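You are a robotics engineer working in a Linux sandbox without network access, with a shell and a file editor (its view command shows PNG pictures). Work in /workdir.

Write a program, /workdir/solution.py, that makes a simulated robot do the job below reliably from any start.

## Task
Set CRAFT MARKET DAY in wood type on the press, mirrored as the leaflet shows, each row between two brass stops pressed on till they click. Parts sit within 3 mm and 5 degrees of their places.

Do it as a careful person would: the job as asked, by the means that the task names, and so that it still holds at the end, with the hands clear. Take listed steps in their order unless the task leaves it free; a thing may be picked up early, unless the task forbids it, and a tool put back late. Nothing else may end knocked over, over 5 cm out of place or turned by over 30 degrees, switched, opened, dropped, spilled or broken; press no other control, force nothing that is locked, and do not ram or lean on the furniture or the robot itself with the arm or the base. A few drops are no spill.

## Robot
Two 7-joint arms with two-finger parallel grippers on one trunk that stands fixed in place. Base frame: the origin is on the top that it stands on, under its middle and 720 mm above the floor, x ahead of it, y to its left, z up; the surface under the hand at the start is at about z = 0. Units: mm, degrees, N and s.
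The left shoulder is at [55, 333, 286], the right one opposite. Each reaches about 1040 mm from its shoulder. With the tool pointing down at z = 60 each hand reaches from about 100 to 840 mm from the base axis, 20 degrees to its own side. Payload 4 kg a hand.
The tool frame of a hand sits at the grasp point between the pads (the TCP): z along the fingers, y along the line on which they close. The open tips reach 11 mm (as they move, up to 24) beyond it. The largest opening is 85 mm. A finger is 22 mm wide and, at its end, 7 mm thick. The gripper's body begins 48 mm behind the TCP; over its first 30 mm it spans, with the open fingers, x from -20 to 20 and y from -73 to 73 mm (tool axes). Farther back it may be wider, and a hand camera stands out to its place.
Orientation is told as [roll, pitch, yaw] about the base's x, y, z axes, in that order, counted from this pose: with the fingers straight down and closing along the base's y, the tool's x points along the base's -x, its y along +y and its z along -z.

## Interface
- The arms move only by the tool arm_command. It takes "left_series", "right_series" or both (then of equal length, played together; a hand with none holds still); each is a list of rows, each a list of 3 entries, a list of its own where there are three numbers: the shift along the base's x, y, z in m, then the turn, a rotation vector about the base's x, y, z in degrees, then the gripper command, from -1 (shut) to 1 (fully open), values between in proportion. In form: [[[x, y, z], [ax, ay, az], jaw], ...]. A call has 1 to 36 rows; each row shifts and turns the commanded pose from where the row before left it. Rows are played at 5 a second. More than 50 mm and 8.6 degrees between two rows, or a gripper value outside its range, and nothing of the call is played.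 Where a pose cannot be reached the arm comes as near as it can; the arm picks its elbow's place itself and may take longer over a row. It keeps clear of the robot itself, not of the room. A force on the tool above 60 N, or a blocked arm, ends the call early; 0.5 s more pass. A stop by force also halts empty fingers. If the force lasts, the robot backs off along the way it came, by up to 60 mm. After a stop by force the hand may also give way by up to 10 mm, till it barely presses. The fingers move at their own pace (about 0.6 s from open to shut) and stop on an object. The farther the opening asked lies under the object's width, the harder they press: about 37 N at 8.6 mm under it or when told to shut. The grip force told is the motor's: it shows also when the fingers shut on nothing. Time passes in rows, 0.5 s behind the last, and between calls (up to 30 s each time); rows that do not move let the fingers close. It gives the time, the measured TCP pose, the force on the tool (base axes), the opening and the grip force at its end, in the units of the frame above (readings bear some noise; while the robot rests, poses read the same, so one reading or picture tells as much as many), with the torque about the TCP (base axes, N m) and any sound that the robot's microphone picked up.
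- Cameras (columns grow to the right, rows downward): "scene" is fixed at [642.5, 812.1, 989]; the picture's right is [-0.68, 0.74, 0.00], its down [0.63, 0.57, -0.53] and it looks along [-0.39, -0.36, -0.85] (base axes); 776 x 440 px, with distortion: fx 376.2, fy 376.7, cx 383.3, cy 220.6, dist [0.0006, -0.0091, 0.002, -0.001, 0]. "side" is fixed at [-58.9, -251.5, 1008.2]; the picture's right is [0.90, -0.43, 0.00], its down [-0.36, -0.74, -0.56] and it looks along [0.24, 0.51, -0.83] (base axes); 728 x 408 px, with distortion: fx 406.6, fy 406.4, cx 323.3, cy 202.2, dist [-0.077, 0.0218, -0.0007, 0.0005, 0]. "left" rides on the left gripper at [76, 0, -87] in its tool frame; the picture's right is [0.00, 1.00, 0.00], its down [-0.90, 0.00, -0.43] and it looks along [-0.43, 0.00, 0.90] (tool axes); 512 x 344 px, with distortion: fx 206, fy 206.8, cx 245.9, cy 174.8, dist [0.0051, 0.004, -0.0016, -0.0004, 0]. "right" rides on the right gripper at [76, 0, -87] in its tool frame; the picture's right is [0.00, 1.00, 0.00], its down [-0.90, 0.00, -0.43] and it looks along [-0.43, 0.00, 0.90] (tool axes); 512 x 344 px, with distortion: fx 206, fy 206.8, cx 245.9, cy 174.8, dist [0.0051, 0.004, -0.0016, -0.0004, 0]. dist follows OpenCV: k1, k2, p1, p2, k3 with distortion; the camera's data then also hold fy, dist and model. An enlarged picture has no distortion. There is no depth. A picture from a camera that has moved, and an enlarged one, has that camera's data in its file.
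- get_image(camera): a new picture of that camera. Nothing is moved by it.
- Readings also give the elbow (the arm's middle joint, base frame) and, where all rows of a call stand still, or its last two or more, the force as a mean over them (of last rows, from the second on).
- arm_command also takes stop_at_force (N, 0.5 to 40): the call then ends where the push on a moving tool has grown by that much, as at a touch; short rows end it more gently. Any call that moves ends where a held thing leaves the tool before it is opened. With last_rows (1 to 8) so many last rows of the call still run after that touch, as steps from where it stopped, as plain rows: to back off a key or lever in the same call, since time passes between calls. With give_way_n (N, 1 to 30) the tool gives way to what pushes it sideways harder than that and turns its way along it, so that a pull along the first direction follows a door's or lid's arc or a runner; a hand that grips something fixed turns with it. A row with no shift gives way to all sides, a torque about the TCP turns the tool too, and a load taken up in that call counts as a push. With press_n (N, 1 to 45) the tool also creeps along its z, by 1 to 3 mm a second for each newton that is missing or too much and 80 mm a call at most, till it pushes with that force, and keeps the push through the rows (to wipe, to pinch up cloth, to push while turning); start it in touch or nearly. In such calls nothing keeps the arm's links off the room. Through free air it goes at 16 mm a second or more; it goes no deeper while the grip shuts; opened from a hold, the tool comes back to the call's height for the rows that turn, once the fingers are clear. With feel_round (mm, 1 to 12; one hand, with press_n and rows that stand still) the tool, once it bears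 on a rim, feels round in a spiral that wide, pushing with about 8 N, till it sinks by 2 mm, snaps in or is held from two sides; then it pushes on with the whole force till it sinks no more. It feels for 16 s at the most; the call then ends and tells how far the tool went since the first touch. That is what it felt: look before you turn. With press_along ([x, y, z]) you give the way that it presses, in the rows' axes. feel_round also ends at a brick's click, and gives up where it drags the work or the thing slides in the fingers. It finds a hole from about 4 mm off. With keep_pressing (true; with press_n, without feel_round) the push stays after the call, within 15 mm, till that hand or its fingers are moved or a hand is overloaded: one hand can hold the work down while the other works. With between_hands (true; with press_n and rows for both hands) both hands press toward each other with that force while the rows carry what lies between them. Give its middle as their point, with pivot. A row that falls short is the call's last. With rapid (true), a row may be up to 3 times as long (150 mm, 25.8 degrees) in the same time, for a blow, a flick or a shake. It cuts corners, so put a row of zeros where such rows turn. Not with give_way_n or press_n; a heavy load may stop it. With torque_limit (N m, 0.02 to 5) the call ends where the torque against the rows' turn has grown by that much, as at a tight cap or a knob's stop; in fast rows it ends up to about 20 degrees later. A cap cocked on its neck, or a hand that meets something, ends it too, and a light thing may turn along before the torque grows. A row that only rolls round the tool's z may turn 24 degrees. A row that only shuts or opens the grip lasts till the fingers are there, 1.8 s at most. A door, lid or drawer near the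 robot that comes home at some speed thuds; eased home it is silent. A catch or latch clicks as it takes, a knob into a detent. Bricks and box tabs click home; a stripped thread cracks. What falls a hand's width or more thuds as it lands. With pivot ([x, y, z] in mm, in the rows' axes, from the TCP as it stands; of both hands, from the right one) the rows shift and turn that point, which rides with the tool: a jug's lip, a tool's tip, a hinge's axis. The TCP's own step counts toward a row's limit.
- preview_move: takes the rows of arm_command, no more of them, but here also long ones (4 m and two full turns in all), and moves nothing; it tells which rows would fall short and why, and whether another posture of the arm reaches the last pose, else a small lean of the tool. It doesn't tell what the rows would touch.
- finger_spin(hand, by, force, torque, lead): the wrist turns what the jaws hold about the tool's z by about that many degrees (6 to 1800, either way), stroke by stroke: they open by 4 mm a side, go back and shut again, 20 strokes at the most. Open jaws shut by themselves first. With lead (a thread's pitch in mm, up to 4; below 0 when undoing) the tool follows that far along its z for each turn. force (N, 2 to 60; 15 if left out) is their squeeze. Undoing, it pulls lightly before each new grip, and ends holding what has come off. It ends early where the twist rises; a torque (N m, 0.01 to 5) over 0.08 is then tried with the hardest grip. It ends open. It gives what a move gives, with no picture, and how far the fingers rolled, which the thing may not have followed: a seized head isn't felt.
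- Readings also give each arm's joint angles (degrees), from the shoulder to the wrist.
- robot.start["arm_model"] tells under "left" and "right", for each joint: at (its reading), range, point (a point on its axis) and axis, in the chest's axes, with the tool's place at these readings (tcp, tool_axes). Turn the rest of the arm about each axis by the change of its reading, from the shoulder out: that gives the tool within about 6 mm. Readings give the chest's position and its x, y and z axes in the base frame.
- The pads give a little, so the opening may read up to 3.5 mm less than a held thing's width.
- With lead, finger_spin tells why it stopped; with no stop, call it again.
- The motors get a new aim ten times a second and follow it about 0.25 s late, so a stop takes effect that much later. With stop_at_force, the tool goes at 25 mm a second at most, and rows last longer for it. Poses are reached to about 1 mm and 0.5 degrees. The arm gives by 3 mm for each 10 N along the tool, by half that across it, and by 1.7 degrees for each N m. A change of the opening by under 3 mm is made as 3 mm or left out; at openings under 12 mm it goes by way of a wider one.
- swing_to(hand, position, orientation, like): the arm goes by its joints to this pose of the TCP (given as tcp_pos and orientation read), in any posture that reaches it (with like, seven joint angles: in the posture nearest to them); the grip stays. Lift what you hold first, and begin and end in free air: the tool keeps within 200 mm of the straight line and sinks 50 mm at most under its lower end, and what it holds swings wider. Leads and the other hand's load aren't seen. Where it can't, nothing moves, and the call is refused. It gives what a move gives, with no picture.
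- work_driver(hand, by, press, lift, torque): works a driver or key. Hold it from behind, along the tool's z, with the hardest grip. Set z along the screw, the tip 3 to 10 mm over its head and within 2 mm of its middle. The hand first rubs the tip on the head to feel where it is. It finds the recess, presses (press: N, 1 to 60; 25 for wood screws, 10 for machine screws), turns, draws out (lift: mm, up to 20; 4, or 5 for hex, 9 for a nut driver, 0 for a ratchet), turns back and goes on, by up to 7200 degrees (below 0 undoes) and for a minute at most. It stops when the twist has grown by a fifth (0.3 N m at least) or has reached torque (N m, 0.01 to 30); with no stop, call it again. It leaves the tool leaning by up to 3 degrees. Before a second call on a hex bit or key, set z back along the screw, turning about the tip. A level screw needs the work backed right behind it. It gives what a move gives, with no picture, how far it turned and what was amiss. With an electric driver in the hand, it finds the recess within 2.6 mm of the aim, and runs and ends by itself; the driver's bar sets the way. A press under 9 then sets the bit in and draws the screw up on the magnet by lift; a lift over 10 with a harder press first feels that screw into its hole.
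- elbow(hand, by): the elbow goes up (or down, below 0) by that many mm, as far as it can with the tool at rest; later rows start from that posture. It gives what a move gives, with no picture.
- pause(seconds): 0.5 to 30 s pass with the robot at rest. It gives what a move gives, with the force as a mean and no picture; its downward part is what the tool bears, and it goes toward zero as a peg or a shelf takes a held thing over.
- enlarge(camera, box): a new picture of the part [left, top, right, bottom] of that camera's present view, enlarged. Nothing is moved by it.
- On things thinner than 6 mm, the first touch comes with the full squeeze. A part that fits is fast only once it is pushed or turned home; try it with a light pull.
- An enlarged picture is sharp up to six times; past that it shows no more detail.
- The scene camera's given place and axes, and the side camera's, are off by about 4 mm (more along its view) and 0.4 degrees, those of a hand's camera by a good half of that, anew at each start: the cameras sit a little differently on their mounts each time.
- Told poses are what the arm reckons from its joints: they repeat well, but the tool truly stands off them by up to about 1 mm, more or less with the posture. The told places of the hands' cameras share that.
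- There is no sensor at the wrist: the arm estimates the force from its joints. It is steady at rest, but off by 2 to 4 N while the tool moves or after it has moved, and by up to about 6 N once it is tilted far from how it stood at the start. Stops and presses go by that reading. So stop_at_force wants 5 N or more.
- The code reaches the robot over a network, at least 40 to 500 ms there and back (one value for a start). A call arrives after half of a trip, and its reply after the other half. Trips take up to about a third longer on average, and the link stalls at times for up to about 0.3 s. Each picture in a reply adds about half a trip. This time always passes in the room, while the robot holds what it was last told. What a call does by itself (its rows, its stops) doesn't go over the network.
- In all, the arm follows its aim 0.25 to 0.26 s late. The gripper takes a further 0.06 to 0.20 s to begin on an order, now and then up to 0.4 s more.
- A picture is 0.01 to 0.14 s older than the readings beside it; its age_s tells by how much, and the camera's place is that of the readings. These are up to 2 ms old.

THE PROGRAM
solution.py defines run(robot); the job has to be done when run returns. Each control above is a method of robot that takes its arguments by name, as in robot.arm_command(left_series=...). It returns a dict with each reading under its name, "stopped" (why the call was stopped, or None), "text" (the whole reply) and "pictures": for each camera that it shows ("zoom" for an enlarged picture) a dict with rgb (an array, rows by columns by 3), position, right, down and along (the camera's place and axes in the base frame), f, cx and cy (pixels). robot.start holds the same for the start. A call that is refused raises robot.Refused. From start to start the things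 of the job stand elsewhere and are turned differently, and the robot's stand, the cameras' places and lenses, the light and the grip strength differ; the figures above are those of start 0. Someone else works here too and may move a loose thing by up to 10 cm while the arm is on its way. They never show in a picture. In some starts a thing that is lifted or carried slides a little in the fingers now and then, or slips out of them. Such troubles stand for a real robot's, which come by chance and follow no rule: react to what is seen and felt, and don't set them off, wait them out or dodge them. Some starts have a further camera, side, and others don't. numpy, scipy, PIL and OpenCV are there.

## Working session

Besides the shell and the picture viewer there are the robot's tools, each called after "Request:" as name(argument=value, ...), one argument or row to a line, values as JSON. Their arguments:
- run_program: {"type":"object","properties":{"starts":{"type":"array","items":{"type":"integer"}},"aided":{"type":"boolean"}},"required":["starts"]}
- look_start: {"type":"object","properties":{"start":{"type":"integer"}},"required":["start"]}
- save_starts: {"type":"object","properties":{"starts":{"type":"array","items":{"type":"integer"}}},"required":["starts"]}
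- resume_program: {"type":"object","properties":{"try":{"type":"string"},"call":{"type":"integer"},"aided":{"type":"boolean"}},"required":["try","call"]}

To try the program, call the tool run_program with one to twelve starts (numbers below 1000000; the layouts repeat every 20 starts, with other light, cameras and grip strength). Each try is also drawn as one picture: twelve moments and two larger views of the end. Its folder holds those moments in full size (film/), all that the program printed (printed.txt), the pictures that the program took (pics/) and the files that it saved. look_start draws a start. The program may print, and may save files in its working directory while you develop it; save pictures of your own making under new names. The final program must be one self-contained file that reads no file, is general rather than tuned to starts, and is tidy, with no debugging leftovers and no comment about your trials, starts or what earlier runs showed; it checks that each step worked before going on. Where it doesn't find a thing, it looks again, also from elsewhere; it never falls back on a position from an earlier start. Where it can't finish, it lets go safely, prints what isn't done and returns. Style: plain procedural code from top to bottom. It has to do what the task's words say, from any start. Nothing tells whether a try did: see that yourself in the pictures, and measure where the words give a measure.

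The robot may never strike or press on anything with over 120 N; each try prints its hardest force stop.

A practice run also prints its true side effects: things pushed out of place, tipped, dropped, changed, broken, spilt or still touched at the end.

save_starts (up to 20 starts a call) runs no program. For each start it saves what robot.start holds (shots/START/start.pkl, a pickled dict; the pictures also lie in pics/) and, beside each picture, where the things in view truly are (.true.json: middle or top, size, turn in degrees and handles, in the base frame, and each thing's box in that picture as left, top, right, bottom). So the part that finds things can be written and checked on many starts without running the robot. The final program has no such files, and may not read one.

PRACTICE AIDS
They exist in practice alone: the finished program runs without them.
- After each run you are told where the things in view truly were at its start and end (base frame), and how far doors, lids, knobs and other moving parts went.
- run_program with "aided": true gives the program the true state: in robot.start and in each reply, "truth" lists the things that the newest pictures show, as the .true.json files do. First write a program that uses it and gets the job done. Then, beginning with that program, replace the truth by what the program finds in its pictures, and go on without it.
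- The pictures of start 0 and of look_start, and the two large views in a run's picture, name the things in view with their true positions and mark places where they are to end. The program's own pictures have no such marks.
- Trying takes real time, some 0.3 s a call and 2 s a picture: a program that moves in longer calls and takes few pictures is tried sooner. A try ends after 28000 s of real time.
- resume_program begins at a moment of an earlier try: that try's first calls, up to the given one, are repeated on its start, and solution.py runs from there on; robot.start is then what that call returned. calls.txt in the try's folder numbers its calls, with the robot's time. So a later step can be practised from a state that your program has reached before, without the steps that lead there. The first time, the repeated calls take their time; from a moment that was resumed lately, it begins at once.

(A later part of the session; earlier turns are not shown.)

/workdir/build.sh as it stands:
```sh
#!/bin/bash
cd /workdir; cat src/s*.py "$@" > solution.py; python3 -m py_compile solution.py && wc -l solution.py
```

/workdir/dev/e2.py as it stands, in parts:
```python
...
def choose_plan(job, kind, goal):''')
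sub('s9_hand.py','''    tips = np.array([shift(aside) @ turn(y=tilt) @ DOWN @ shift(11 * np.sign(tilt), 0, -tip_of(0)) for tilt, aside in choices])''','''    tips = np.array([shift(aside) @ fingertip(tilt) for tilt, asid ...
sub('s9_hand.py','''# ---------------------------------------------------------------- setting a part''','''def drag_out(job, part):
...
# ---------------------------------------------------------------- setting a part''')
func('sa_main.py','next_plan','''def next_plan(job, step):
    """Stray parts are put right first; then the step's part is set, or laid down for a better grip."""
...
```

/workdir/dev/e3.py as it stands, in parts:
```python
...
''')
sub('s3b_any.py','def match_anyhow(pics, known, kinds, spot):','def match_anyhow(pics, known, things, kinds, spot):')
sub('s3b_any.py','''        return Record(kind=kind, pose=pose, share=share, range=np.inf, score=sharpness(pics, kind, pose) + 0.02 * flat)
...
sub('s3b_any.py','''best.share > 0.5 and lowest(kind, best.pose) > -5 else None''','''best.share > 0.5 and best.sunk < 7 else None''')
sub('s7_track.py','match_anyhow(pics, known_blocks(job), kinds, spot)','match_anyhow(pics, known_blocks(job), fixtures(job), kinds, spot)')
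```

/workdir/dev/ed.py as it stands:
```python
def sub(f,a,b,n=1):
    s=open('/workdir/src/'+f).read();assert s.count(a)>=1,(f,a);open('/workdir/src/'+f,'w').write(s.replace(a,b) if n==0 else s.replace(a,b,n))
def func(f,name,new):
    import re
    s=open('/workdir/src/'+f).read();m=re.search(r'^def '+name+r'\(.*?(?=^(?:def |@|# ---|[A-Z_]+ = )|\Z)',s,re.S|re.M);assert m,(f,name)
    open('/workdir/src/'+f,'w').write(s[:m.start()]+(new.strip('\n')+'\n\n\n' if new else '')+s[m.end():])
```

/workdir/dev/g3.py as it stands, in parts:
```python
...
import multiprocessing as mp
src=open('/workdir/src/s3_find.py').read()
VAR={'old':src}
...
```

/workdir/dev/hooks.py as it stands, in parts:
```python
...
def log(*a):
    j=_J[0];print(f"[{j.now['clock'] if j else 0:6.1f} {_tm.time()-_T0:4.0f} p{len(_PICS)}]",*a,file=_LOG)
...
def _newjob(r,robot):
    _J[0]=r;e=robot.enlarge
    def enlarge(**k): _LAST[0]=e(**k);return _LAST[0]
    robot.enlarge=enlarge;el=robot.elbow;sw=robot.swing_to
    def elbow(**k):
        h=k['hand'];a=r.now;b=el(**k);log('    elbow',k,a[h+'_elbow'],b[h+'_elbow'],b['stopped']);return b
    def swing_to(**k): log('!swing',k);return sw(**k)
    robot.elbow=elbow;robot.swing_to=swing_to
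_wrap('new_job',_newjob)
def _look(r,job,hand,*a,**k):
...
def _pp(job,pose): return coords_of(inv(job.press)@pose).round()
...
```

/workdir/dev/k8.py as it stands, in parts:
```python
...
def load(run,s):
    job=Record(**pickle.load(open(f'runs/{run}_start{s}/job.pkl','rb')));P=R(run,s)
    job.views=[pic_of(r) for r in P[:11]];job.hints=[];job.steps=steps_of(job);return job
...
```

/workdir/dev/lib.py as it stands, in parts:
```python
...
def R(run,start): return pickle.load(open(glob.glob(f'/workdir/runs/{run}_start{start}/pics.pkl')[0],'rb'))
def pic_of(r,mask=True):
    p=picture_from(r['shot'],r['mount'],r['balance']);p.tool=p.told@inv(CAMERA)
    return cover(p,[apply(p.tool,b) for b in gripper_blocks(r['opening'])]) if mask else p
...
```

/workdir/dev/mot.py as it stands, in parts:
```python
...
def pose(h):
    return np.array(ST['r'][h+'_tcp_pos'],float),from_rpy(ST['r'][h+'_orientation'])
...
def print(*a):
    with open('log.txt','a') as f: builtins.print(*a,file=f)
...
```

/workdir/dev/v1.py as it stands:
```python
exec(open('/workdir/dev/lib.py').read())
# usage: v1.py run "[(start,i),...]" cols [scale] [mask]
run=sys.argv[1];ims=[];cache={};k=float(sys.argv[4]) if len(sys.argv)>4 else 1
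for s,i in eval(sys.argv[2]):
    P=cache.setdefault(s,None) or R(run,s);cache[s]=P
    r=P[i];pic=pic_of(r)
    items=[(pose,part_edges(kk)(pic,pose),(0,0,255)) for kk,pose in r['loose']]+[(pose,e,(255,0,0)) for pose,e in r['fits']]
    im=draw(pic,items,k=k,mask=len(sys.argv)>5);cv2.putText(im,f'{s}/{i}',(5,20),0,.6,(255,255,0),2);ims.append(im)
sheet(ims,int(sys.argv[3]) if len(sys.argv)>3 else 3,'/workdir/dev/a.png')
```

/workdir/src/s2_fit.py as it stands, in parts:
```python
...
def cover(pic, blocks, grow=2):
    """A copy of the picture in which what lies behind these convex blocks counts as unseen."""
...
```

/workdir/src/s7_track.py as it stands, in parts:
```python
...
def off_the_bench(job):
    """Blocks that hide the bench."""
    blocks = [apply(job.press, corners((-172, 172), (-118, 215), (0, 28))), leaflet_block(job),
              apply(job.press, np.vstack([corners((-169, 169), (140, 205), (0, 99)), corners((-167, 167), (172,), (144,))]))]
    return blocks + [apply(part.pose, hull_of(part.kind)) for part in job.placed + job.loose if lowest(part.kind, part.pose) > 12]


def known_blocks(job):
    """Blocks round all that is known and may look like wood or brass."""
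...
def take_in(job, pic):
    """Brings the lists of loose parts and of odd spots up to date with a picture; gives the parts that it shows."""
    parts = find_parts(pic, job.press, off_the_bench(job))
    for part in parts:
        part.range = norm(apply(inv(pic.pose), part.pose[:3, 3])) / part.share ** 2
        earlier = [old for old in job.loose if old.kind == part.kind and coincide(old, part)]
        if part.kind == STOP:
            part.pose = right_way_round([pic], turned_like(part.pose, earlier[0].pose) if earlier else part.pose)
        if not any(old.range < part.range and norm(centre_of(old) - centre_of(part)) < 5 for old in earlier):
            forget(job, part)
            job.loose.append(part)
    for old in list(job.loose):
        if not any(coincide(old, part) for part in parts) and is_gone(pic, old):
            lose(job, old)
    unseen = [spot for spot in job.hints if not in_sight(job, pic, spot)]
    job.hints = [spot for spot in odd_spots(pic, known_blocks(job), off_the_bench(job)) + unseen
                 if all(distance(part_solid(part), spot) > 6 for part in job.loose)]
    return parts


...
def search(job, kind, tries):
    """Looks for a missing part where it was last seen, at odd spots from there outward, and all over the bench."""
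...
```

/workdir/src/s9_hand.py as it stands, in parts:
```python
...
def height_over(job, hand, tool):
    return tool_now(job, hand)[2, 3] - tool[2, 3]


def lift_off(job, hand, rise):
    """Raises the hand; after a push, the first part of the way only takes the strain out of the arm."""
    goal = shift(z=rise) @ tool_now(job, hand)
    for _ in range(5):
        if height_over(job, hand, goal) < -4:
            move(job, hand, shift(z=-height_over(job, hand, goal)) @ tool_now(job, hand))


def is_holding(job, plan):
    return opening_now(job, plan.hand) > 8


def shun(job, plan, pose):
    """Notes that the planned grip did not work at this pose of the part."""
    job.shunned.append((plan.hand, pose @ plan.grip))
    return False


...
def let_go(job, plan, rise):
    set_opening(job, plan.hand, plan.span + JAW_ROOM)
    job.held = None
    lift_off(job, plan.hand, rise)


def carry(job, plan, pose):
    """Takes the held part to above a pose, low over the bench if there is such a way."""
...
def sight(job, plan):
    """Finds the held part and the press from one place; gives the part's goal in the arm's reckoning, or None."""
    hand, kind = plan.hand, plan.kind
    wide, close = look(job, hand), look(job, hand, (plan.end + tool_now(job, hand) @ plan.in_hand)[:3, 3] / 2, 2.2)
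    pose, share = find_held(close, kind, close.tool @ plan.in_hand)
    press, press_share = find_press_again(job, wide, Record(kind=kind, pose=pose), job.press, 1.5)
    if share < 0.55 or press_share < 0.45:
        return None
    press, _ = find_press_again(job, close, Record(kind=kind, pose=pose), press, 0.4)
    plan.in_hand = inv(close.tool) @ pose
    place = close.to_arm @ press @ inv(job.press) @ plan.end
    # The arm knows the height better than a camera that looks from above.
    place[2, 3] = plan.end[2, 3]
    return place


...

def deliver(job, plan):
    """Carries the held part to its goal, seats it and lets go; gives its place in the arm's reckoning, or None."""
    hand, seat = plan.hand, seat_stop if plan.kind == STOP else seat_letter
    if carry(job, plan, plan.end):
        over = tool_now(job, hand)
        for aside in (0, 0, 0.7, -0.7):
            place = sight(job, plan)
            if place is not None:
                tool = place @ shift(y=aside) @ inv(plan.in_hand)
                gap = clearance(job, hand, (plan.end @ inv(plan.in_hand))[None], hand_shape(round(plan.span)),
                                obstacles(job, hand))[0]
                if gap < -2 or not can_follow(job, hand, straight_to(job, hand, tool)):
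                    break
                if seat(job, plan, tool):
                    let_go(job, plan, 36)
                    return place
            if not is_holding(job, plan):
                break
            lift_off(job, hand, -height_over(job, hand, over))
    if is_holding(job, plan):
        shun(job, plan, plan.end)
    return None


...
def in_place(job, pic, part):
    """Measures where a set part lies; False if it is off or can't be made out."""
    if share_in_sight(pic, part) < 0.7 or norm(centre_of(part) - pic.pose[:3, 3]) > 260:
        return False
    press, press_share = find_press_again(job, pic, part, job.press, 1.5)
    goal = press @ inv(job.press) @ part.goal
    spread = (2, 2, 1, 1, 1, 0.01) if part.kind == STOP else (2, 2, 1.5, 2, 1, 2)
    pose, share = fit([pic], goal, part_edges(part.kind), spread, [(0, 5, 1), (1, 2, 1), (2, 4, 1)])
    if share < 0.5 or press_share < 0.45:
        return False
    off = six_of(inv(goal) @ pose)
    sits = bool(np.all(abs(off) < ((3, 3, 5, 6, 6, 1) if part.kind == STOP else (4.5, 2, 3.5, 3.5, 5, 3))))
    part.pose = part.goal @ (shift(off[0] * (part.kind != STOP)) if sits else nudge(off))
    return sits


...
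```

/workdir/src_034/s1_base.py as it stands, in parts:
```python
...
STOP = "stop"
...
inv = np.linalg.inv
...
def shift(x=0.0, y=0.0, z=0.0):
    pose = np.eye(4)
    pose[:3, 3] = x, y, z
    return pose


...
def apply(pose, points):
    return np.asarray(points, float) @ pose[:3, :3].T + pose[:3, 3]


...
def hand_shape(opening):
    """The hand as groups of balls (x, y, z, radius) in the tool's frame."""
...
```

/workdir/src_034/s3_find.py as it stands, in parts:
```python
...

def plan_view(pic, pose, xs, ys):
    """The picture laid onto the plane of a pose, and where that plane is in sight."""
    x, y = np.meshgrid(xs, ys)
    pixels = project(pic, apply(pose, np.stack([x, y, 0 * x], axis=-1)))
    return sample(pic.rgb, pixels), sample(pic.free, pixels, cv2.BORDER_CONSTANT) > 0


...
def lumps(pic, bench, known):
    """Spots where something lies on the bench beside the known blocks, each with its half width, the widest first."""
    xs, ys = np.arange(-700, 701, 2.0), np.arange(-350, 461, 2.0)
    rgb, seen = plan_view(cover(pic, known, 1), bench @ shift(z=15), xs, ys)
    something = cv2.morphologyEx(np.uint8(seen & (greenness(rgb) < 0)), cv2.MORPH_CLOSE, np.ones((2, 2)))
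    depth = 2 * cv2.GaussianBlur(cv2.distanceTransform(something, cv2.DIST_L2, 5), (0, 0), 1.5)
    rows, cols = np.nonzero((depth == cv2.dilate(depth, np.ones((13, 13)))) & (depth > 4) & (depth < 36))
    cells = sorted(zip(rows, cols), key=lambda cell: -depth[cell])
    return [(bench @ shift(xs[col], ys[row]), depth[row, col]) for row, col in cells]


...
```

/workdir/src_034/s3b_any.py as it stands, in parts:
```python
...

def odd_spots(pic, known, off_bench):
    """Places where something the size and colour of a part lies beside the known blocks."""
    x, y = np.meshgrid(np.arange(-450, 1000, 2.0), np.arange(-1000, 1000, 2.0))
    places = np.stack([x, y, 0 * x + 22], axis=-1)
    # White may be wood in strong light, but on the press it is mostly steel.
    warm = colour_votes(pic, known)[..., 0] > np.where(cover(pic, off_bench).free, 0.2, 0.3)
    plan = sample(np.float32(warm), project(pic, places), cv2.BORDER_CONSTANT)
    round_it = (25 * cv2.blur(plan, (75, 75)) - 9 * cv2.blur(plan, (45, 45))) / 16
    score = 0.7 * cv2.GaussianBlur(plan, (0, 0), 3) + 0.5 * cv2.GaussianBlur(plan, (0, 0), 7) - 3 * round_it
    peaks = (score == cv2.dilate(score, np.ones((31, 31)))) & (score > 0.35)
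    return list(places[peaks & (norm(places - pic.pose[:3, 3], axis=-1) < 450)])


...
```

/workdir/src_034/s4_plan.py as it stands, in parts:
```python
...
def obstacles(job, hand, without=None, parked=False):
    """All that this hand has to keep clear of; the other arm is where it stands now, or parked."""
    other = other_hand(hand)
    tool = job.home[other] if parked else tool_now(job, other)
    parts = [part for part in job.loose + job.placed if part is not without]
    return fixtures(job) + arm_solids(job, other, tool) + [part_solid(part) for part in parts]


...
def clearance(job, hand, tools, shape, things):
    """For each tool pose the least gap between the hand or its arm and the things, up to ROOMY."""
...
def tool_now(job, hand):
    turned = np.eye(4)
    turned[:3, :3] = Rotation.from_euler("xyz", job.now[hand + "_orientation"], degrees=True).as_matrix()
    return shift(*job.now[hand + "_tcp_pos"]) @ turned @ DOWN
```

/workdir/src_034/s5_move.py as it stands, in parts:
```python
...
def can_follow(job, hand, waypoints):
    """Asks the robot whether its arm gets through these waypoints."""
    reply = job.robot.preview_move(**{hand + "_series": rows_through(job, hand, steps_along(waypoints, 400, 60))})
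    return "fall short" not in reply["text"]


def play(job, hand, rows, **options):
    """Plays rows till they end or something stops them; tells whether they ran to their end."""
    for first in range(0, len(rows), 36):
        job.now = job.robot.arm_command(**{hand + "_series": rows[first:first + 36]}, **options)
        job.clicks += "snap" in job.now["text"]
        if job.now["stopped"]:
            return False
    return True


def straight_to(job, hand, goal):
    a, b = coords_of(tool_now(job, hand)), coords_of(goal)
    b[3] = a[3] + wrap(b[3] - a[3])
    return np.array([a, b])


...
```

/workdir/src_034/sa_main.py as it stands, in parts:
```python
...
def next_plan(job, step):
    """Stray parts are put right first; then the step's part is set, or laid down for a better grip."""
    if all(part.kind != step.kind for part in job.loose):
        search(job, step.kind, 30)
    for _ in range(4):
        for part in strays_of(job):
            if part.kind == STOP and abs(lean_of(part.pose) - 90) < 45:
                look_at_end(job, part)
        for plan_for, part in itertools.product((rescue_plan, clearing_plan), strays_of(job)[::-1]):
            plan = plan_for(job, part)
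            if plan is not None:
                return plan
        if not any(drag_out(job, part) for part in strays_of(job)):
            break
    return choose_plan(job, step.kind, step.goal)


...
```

```bash
cd /workdir && grep -A22 "STEP the F of CRAFT" runs/034_start96/log.txt | head -30 | cut -c1-160
```

```text
[1072.3  855 p97] STEP the F of CRAFT
[1072.3  855 p97]  plan F right 0.66 50.8 [ -2.   0.  26.   0. -10.   0.] [ 432. -125.   27.   -1.  -10.   -0.] [-39.  72.  46.   0. -10.   0.]
[1078.2  858 p97]    travel right [ 432. -125.   87.   -1.  -10.   -0.] True [ 95.  38.  -9.  99.  -6.  42. -98.] 
[1078.2  860 p98]   again F [ 0.52  0.63 -0.51  0.   -0.06 -0.12]
[1083.5  862 p98]     play right {'stop_at_force': 8} [ 0.99  0.99 -1.52] [1.8, -1.2, 0.8] 58.8 []
[1086.8  865 p98]   picked True 50.7 [ 0.08 -0.01 -0.15  0.    0.13  0.17]
[1094.1  871 p98]    travel right [-39.  72.  87.   0. -10.   0.] True [ 29.  38.  -8. 100.  -1.  51. -36.] 0
[1094.1  873 p100]     held [ 0.21  0.43 -3.67  0.12  0.29 -0.01] 0.53
[1094.1  873 p100]     fit [ 0.44  0.42 -0.12  0.19  0.09  0.14] 0.75
[1094.1  873 p100] ! sight failed
[1094.1  875 p102]     held [ 0.23  0.43 -3.68  0.12  0.29  0.02] 0.53
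[1094.1  875 p102]     fit [ 0.43  0.4  -0.28  0.27 -0.04  0.12] 0.74
[1094.1  875 p102] ! sight failed
[1094.1  878 p104]     held [ 0.21  0.43 -3.68  0.12  0.3   0.02] 0.53
[1094.1  878 p104]     fit [ 0.35  0.37 -0.32  0.28 -0.09  0.13] 0.69
[1094.1  878 p104] ! sight failed
[1094.1  881 p106]     held [ 0.23  0.43 -3.7   0.14  0.32  0.02] 0.53
[1094.1  881 p106]     fit [ 0.37  0.41 -0.24  0.28 -0.05  0.13] 0.72
[1094.1  881 p106] ! sight failed
[1094.1  881 p106] ! deliver None
[1094.1  881 p106] ! free_hand True [-39.  70.  86.  -0. -10.   0.]
[1103.4  885 p106]    travel right [-242.  120.   87.    0.  -10.   -0.] True [ 18.  55.  -6.  61.   1.  73. -23.] 0
[1107.6  888 p106]     play right {'stop_at_force': 6} [-674.25  244.85    2.58] [1.4, 0.2, 0.4] 50.7 ['stopped in row 12 (right hand): the force on the tool ch
--
[1116.5  893 p107] STEP the F of CRAFT
[1116.5  893 p107]  plan F left 0.36 50.8 [ 0.  0. 25.  0.  0.  0.] [-240.  120.   25.    0.    0.    0.] [-37.  72.  45.   0.   0.   0.]
[1120.9  896 p107]     elbow {'hand': 'right', 'by': 32.76135676604906} [144.0, -182.0, 670.9] [144.0, -181.0, 670.1] None
[1126.2  898 p107]    travel right [-133.  266.  310.   10.    0.    0.] True [15. 17.  7. 85. -2. 78.  2.] 
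[1131.2  900 p107]    travel left [-240.  120.   86.    0.    0.    0.] True [ 41.  65.   4.  37.  -4.  78. -38.] 
[1131.2  901 p108]   again F [-1.35 -1.84 -0.39  0.01 -0.07 -0.11]
```

```bash
cd /workdir && awk '/\[ 849/,/STEP the R/' runs/034_start96/log.txt | grep -v "elbow" | cut -c1-170 | head -40;  python3 dev/v1.py 034 "[(96,99),(96,108),(96,110),(96,35),(96,53),(96,75)]" 3
```

```text
[ 849.8  683 p74]    travel left [ 250. -137.  178.   90.   30.    0.] True [  97.   19.   17.  121.    0.   70. -170.] 
[ 849.8  684 p75]  scan [ 250. -230.   20.] True ['C'] 16 [[468.0, -381.0], [194.0, -383.0], [18.0, -384.0], [343.0, -27.0], [293.0, 33.0], [295.0, 33.0], [341.0, -27.0],
[ 849.8  684 p75] ! examine [  18. -384.]
[ 861.7  692 p75]    travel left [  46. -433.  104.  -60.   20.   -0.] True [-65.  23. -23. 134. -21.  32. 122.] 
[ 861.7  693 p76]  scan [  18. -384.   22.] True ['C'] 16 [[118.0, -387.0], [468.0, -381.0], [194.0, -383.0], [343.0, -27.0], [293.0, 33.0], [295.0, 33.0], [341.0, -27.0]
[ 861.7  693 p76] ! examine [ 118. -387.]
[ 871.7  698 p76]    travel left [  89. -338.  104.  120.   20.    0.] True [  40.   21.   31.  138.    8.   37. -136.] 
[ 871.7  699 p77]  scan [ 118. -387.   22.] True ['C'] 16 [[208.0, -391.0], [468.0, -381.0], [343.0, -27.0], [293.0, 33.0], [295.0, 33.0], [341.0, -27.0], [375.0, -21.0],
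[ 876.2  702 p77]    travel left [ -81. -535.  310.   30.    0.    0.] True [-35.  17.  -7.  86.   2.  77.  -2.] 
[ 885.7  708 p77]    travel right [-342.   70.  203.  165.    0.    0.] True [ 22.  64.  -4.  18.   4.  98. 142.] 
[ 885.7  709 p78]  scan [-340.   70.   20.] True ['C'] 16 [[-295.0, -140.0], [208.0, -391.0], [468.0, -381.0], [343.0, -27.0], [293.0, 33.0], [295.0, 33.0], [341.0, -27.0
[ 885.7  709 p78] ! examine [-295. -140.]
[ 896.6  716 p78]    travel right [-133.  266.  310.   10.    0.    0.] True [31. 18. 30. 86. -8. 79.  9.] 
[ 900.5  718 p78]    travel left [-240. -155.  104.  -15.   20.    0.] True [  8.  36. -14. 103.  24.  24. -23.] 
[ 900.5  719 p79]  scan [-295. -140.   22.] True [] 17 [[208.0, -391.0], [468.0, -381.0], [343.0, -27.0], [293.0, 33.0], [295.0, 33.0], [341.0, -27.0], [375.0, -21.0], [4
[ 900.5  719 p79]  plan C left 0.22 50.8 [ 0.  0. 25.  0.  0.  0.] [-296. -153.   25.   -8.   -0.    0.] [64. 72. 45.  0.  0.  0.]
[ 904.9  722 p79]    travel left [-296. -153.   86.   -8.   -0.    0.] True [ 12.  53.  -9.  65.   8.  63. -12.] 
[ 904.9  723 p80]   again C [-0.15 -0.18 -0.77 -0.01 -0.05  0.13]
[ 908.9  725 p80]     play left {'stop_at_force': 8} [ 0.63  0.56 -1.77] [-0.1, 2.0, 0.6] 58.8 []
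[ 912.0  728 p80]   picked True 50.7 [ 0.09  0.01 -0.38  0.03  0.    0.32]
[ 916.2  732 p80] !   play left [42. 59. 86. -1.  0. -0.] [1.5, 0.7, -1.3] 0.0 ['stopped in row 17 (left hand): the held thing left the tool; the commanded pose is now th
[ 916.2  732 p80] !  travel left [64. 72. 86.  0.  0.  0.] False [ 54.  35.  -4. 103.   4.  42. -60.] 0
[ 916.2  732 p80] ! carry False
[ 916.2  732 p80] ! deliver None
[ 916.2  732 p80] ! free_hand False [42. 59. 86. -1.  0. -0.]
[ 923.4  737 p80]    travel left [ -81. -535.  310.   30.    0.    0.] True [-14.  17.  23.  86.  -7.  78.   7.] 
[ 934.2  744 p80]    travel right [  13.   42.  200. -150.   10.    0.] True [ 34.  28. -16.  93.   4.  70. 159.] 
[ 934.2  745 p81]  scan [42. 59. 20.] True ['C'] 16 [[-11.0, 36.0], [208.0, -391.0], [468.0, -381.0], [343.0, -27.0], [293.0, 33.0], [295.0, 33.0], [341.0, -27.0], [375.0
[ 934.2  745 p81] ! examine [-11.  36.]
[ 939.0  748 p81]    travel right [-41.  66. 112. 135.  10.   0.] True [ 32.  32.   0. 105. -14.  47. 112.] 
[ 939.0  749 p82]  scan [-11.  36.  22.] True ['C'] 16 [[-11.0, 34.0], [208.0, -391.0], [468.0, -381.0], [343.0, -27.0], [293.0, 33.0], [295.0, 33.0], [341.0, -27.0], [37
[ 943.2  751 p82]    travel right [  2.  57. 118.  60.   0.   0.] True [ 64.  29.  28. 111. -19.  45.  34.] 
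[ 943.2  752 p83]  scan [-11.  34.  22.] True ['C'] 16 [[-9.0, 38.0], [208.0, -391.0], [468.0, -381.0], [343.0, -27.0], [293.0, 33.0], [295.0, 33.0], [341.0, -27.0], [375
[ 953.5  759 p83]    travel right [ 67. -10.  64. -30.  50.  -0.] True [  97.   52.   15.  102.   39.   58. -146.] 
[ 953.5  759 p84]  scan [-11.  34.  22.] True ['C'] 16 [[-19.0, 38.0], [208.0, -391.0], [468.0, -381.0], [343.0, -27.0], [293.0, 33.0], [295.0, 33.0], [341.0, -27.0], [37
[ 953.5  764 p84] !match_any ['C'] [-11.  34.  22.] [81, 82, 83] ('C', array([361.1, -22.8,  33.4]), 10, 0.94)
[ 953.5  764 p84] STEP the C of CRAFT
[ 953.5  765 p84] !stray C [-12.  32.  22.  -2.  10.  29.] lean 10 low 19.7
[ 953.5  765 p84] !plan relay C right 2.51 50.8 [ -2.   0.  25.   0. -10.   0.] [-10.  33.  47.  29.   0.   0.] [  -2. -201.   28.   30.  -10.    0.]
[ 967.7  772 p84]    travel right [-10.  33.  89.  29.   0.   0.] True [ 34.  34. -16. 107.  14.  41. -30.] 
```

View /workdir/dev/a.png

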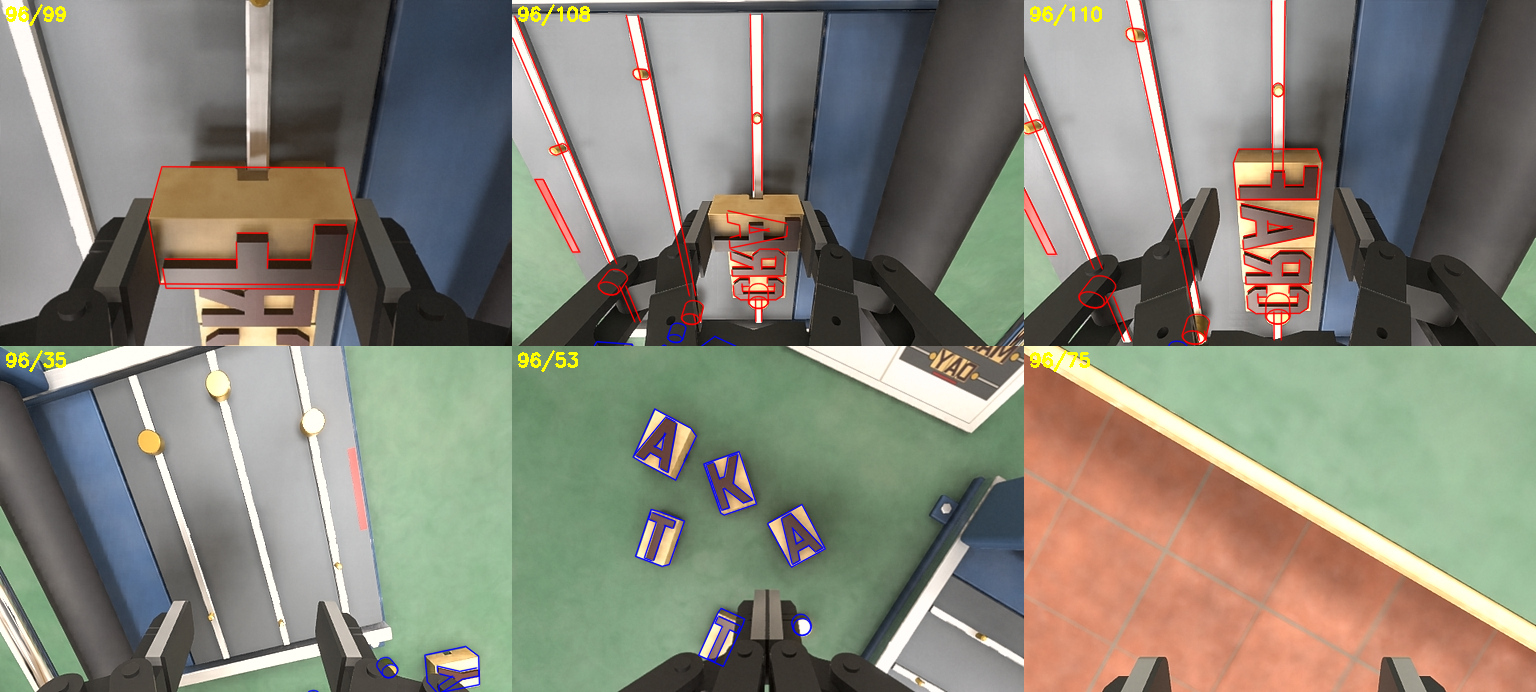

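```bash
cd /workdir && python3 - <<'E'
exec(open('dev/ed.py').read())
sub('s5_move.py','''        if job.now["stopped"]:
            return False
''','''        if job.now["stopped"]:
            if "left the tool" in job.now["text"]:
                # The opening tells whether the hand is empty only once the fingers have come to rest.
                job.now = job.robot.pause(seconds=1)
            return False
''')
sub('s3b_any.py','''def odd_spots(pic, known, off_bench):
    """Places where something the size and colour of a part lies beside the known blocks."""
    x, y = np.meshgrid(np.arange(-450, 1000, 2.0), np.arange(-1000, 1000, 2.0))
    places = np.stack([x, y, 0 * x + 22], axis=-1)
''','''def odd_spots(pic, bench, known, off_bench):
    """Places where something the size and colour of a part lies beside the known blocks."""
    x, y = np.meshgrid(BENCH_XS, BENCH_YS)
    places = apply(bench, np.stack([x, y, 0 * x + 22], axis=-1))
''')
sub('s3b_any.py','''(score > 0.35)
''','''(score > 0.35) & (y > BENCH_YS[0] + 10)
''')
sub('s3_find.py','''    xs, ys = np.arange(-700, 701, 2.0), np.arange(-350, 461, 2.0)
    rgb, seen = plan_view(cover(pic, known, 1), bench @ shift(z=15), xs, ys)
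''','''    rgb, seen = plan_view(cover(pic, known, 1), bench @ shift(z=15), BENCH_XS, BENCH_YS)
''')
sub('s3_find.py','shift(xs[col], ys[row]), depth','shift(BENCH_XS[col], BENCH_YS[row]), depth')
sub('s3_find.py','''def plan_view(''','''BENCH_XS, BENCH_YS = np.arange(-700, 701, 2.0), np.arange(-350, 461, 2.0)


def plan_view(''')
sub('s7_track.py','odd_spots(pic, known_blocks(job)','odd_spots(pic, job.press, known_blocks(job)')
sub('sa_main.py','search(job, step.kind, 30)','search(job, step.kind, 54)')
sub('s9_hand.py','if share < 0.55 or press_share < 0.45:\n        return None','if share < 0.5 or press_share < 0.45:\n        return None')
func('s9_hand.py','deliver','''def deliver(job, plan):
    """Carries the held part to its goal, seats it and lets go; gives its place in the arm's reckoning, or None."""
    hand, seat = plan.hand, seat_stop if plan.kind == STOP else seat_letter
    if carry(job, plan, plan.end):
        over = tool_now(job, hand)
        for aside in (0, 0, 0.7, -0.7):
            place = sight(job, plan) if is_holding(job, plan) else None
            if place is None:
                break
            tool, shape = place @ shift(y=aside) @ inv(plan.in_hand), hand_shape(round(plan.span))
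            gap = clearance(job, hand, (plan.end @ inv(plan.in_hand))[None], shape, obstacles(job, hand))[0]
            if gap < -2 or not can_follow(job, hand, straight_to(job, hand, tool)):
                break
            if seat(job, plan, tool):
                let_go(job, plan, 36)
                return place
            if is_holding(job, plan):
                lift_off(job, hand, -height_over(job, hand, over))
    if is_holding(job, plan):
        shun(job, plan, plan.end)
    return None
''')
E
cat > dev/n6.py <<'E'
exec(open('/workdir/dev/lib.py').read())
import warnings;warnings.simplefilter('ignore')
for s in (96,86,82,81,85):
    P=R('034',s);job=Record(**pickle.load(open(f'runs/034_start{s}/job.pkl','rb')));H=[]
    for i,r in enumerate(P[:80]):
        if i<6 or (i>12 and s!=96): continue
        job.placed=[Record(kind=k,pose=p) for k,p in r['placed']]
        if i>12: job.loose=[Record(kind=k,pose=p) for k,p in r['loose']]
        pic=pic_of(r)
        if pic.pose[2,3]<165 or (i>12 and i<32): continue
        H+=[(i,*apply(inv(job.press),h)[:2].round().astype(int).tolist()) for h in odd_spots(pic,job.press,known_blocks(job),off_the_bench(job))]
    print(s,H)
E
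python3 dev/n6.py; grep -n "left the tool" runs/034_start96/log.txt | cut -c1-330 | head -2
```

```text
96 [(6, 462, 48), (6, 504, 174), (7, 506, 156), (8, 304, -2), (35, -166, 86), (39, -232, 352), (41, 278, 18), (41, 468, 40), (41, 396, 350), (42, 474, 42), (44, 532, 208), (50, 532, 212), (51, 548, 208), (51, 536, 298), (52, 532, 208), (52, 628, 284), (55, 316, 2), (60, 314, 2), (60, -166, 106), (69, 378, -20), (70, 338, -28), (70, 294, 34), (71, 294, 32), (72, 336, -28), (77, -296, -140), (78, -296, -152)]
86 [(6, 520, 324), (6, 396, 350), (7, 496, -96)]
82 [(6, 540, 172), (6, 536, 330), (6, 398, 350), (12, 122, 70)]
81 [(6, 516, 200), (8, 162, -94), (9, -156, -78), (9, -156, -30), (9, -156, 6), (10, -156, -78), (10, -156, 78), (11, -166, -78), (11, 164, 6), (11, -166, 42), (11, 164, 126), (12, 162, -14)]
85 [(6, 518, 204)]
119:[ 296.2  251 p32] !   play left [-251. -125.   85.   -8.    0.    0.] [1.3, 2.5, 0.3] 8.4 ['stopped in row 5 (left hand): the held thing left the tool; the commanded pose is now the measured one']
333:[ 916.2  732 p80] !   play left [42. 59. 86. -1.  0. -0.] [1.5, 0.7, -1.3] 0.0 ['stopped in row 17 (left hand): the held thing left the tool; the commanded pose is now the measured one']
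```

```bash
cd /workdir && python3 - <<'E'
s=open('dev/hooks.py').read()
s=s.replace("    robot.elbow=elbow;robot.swing_to=swing_to\n","    pa=robot.pause\n    def pause(**k):\n        a=r.now;b=pa(**k);log('! play SLIP',r.held and (r.held.kind,_pp(r,tool_now(r,r.held.hand)),a[r.held.hand+'_gripper_width'],b[r.held.hand+'_gripper_width']));return b\n    robot.elbow=elbow;robot.swing_to=swing_to;robot.pause=pause\n")
open('dev/hooks.py','w').write(s)
E
./build.sh dev/hooks.py; cp -r src src_035
```

```text
2274 solution.py
```

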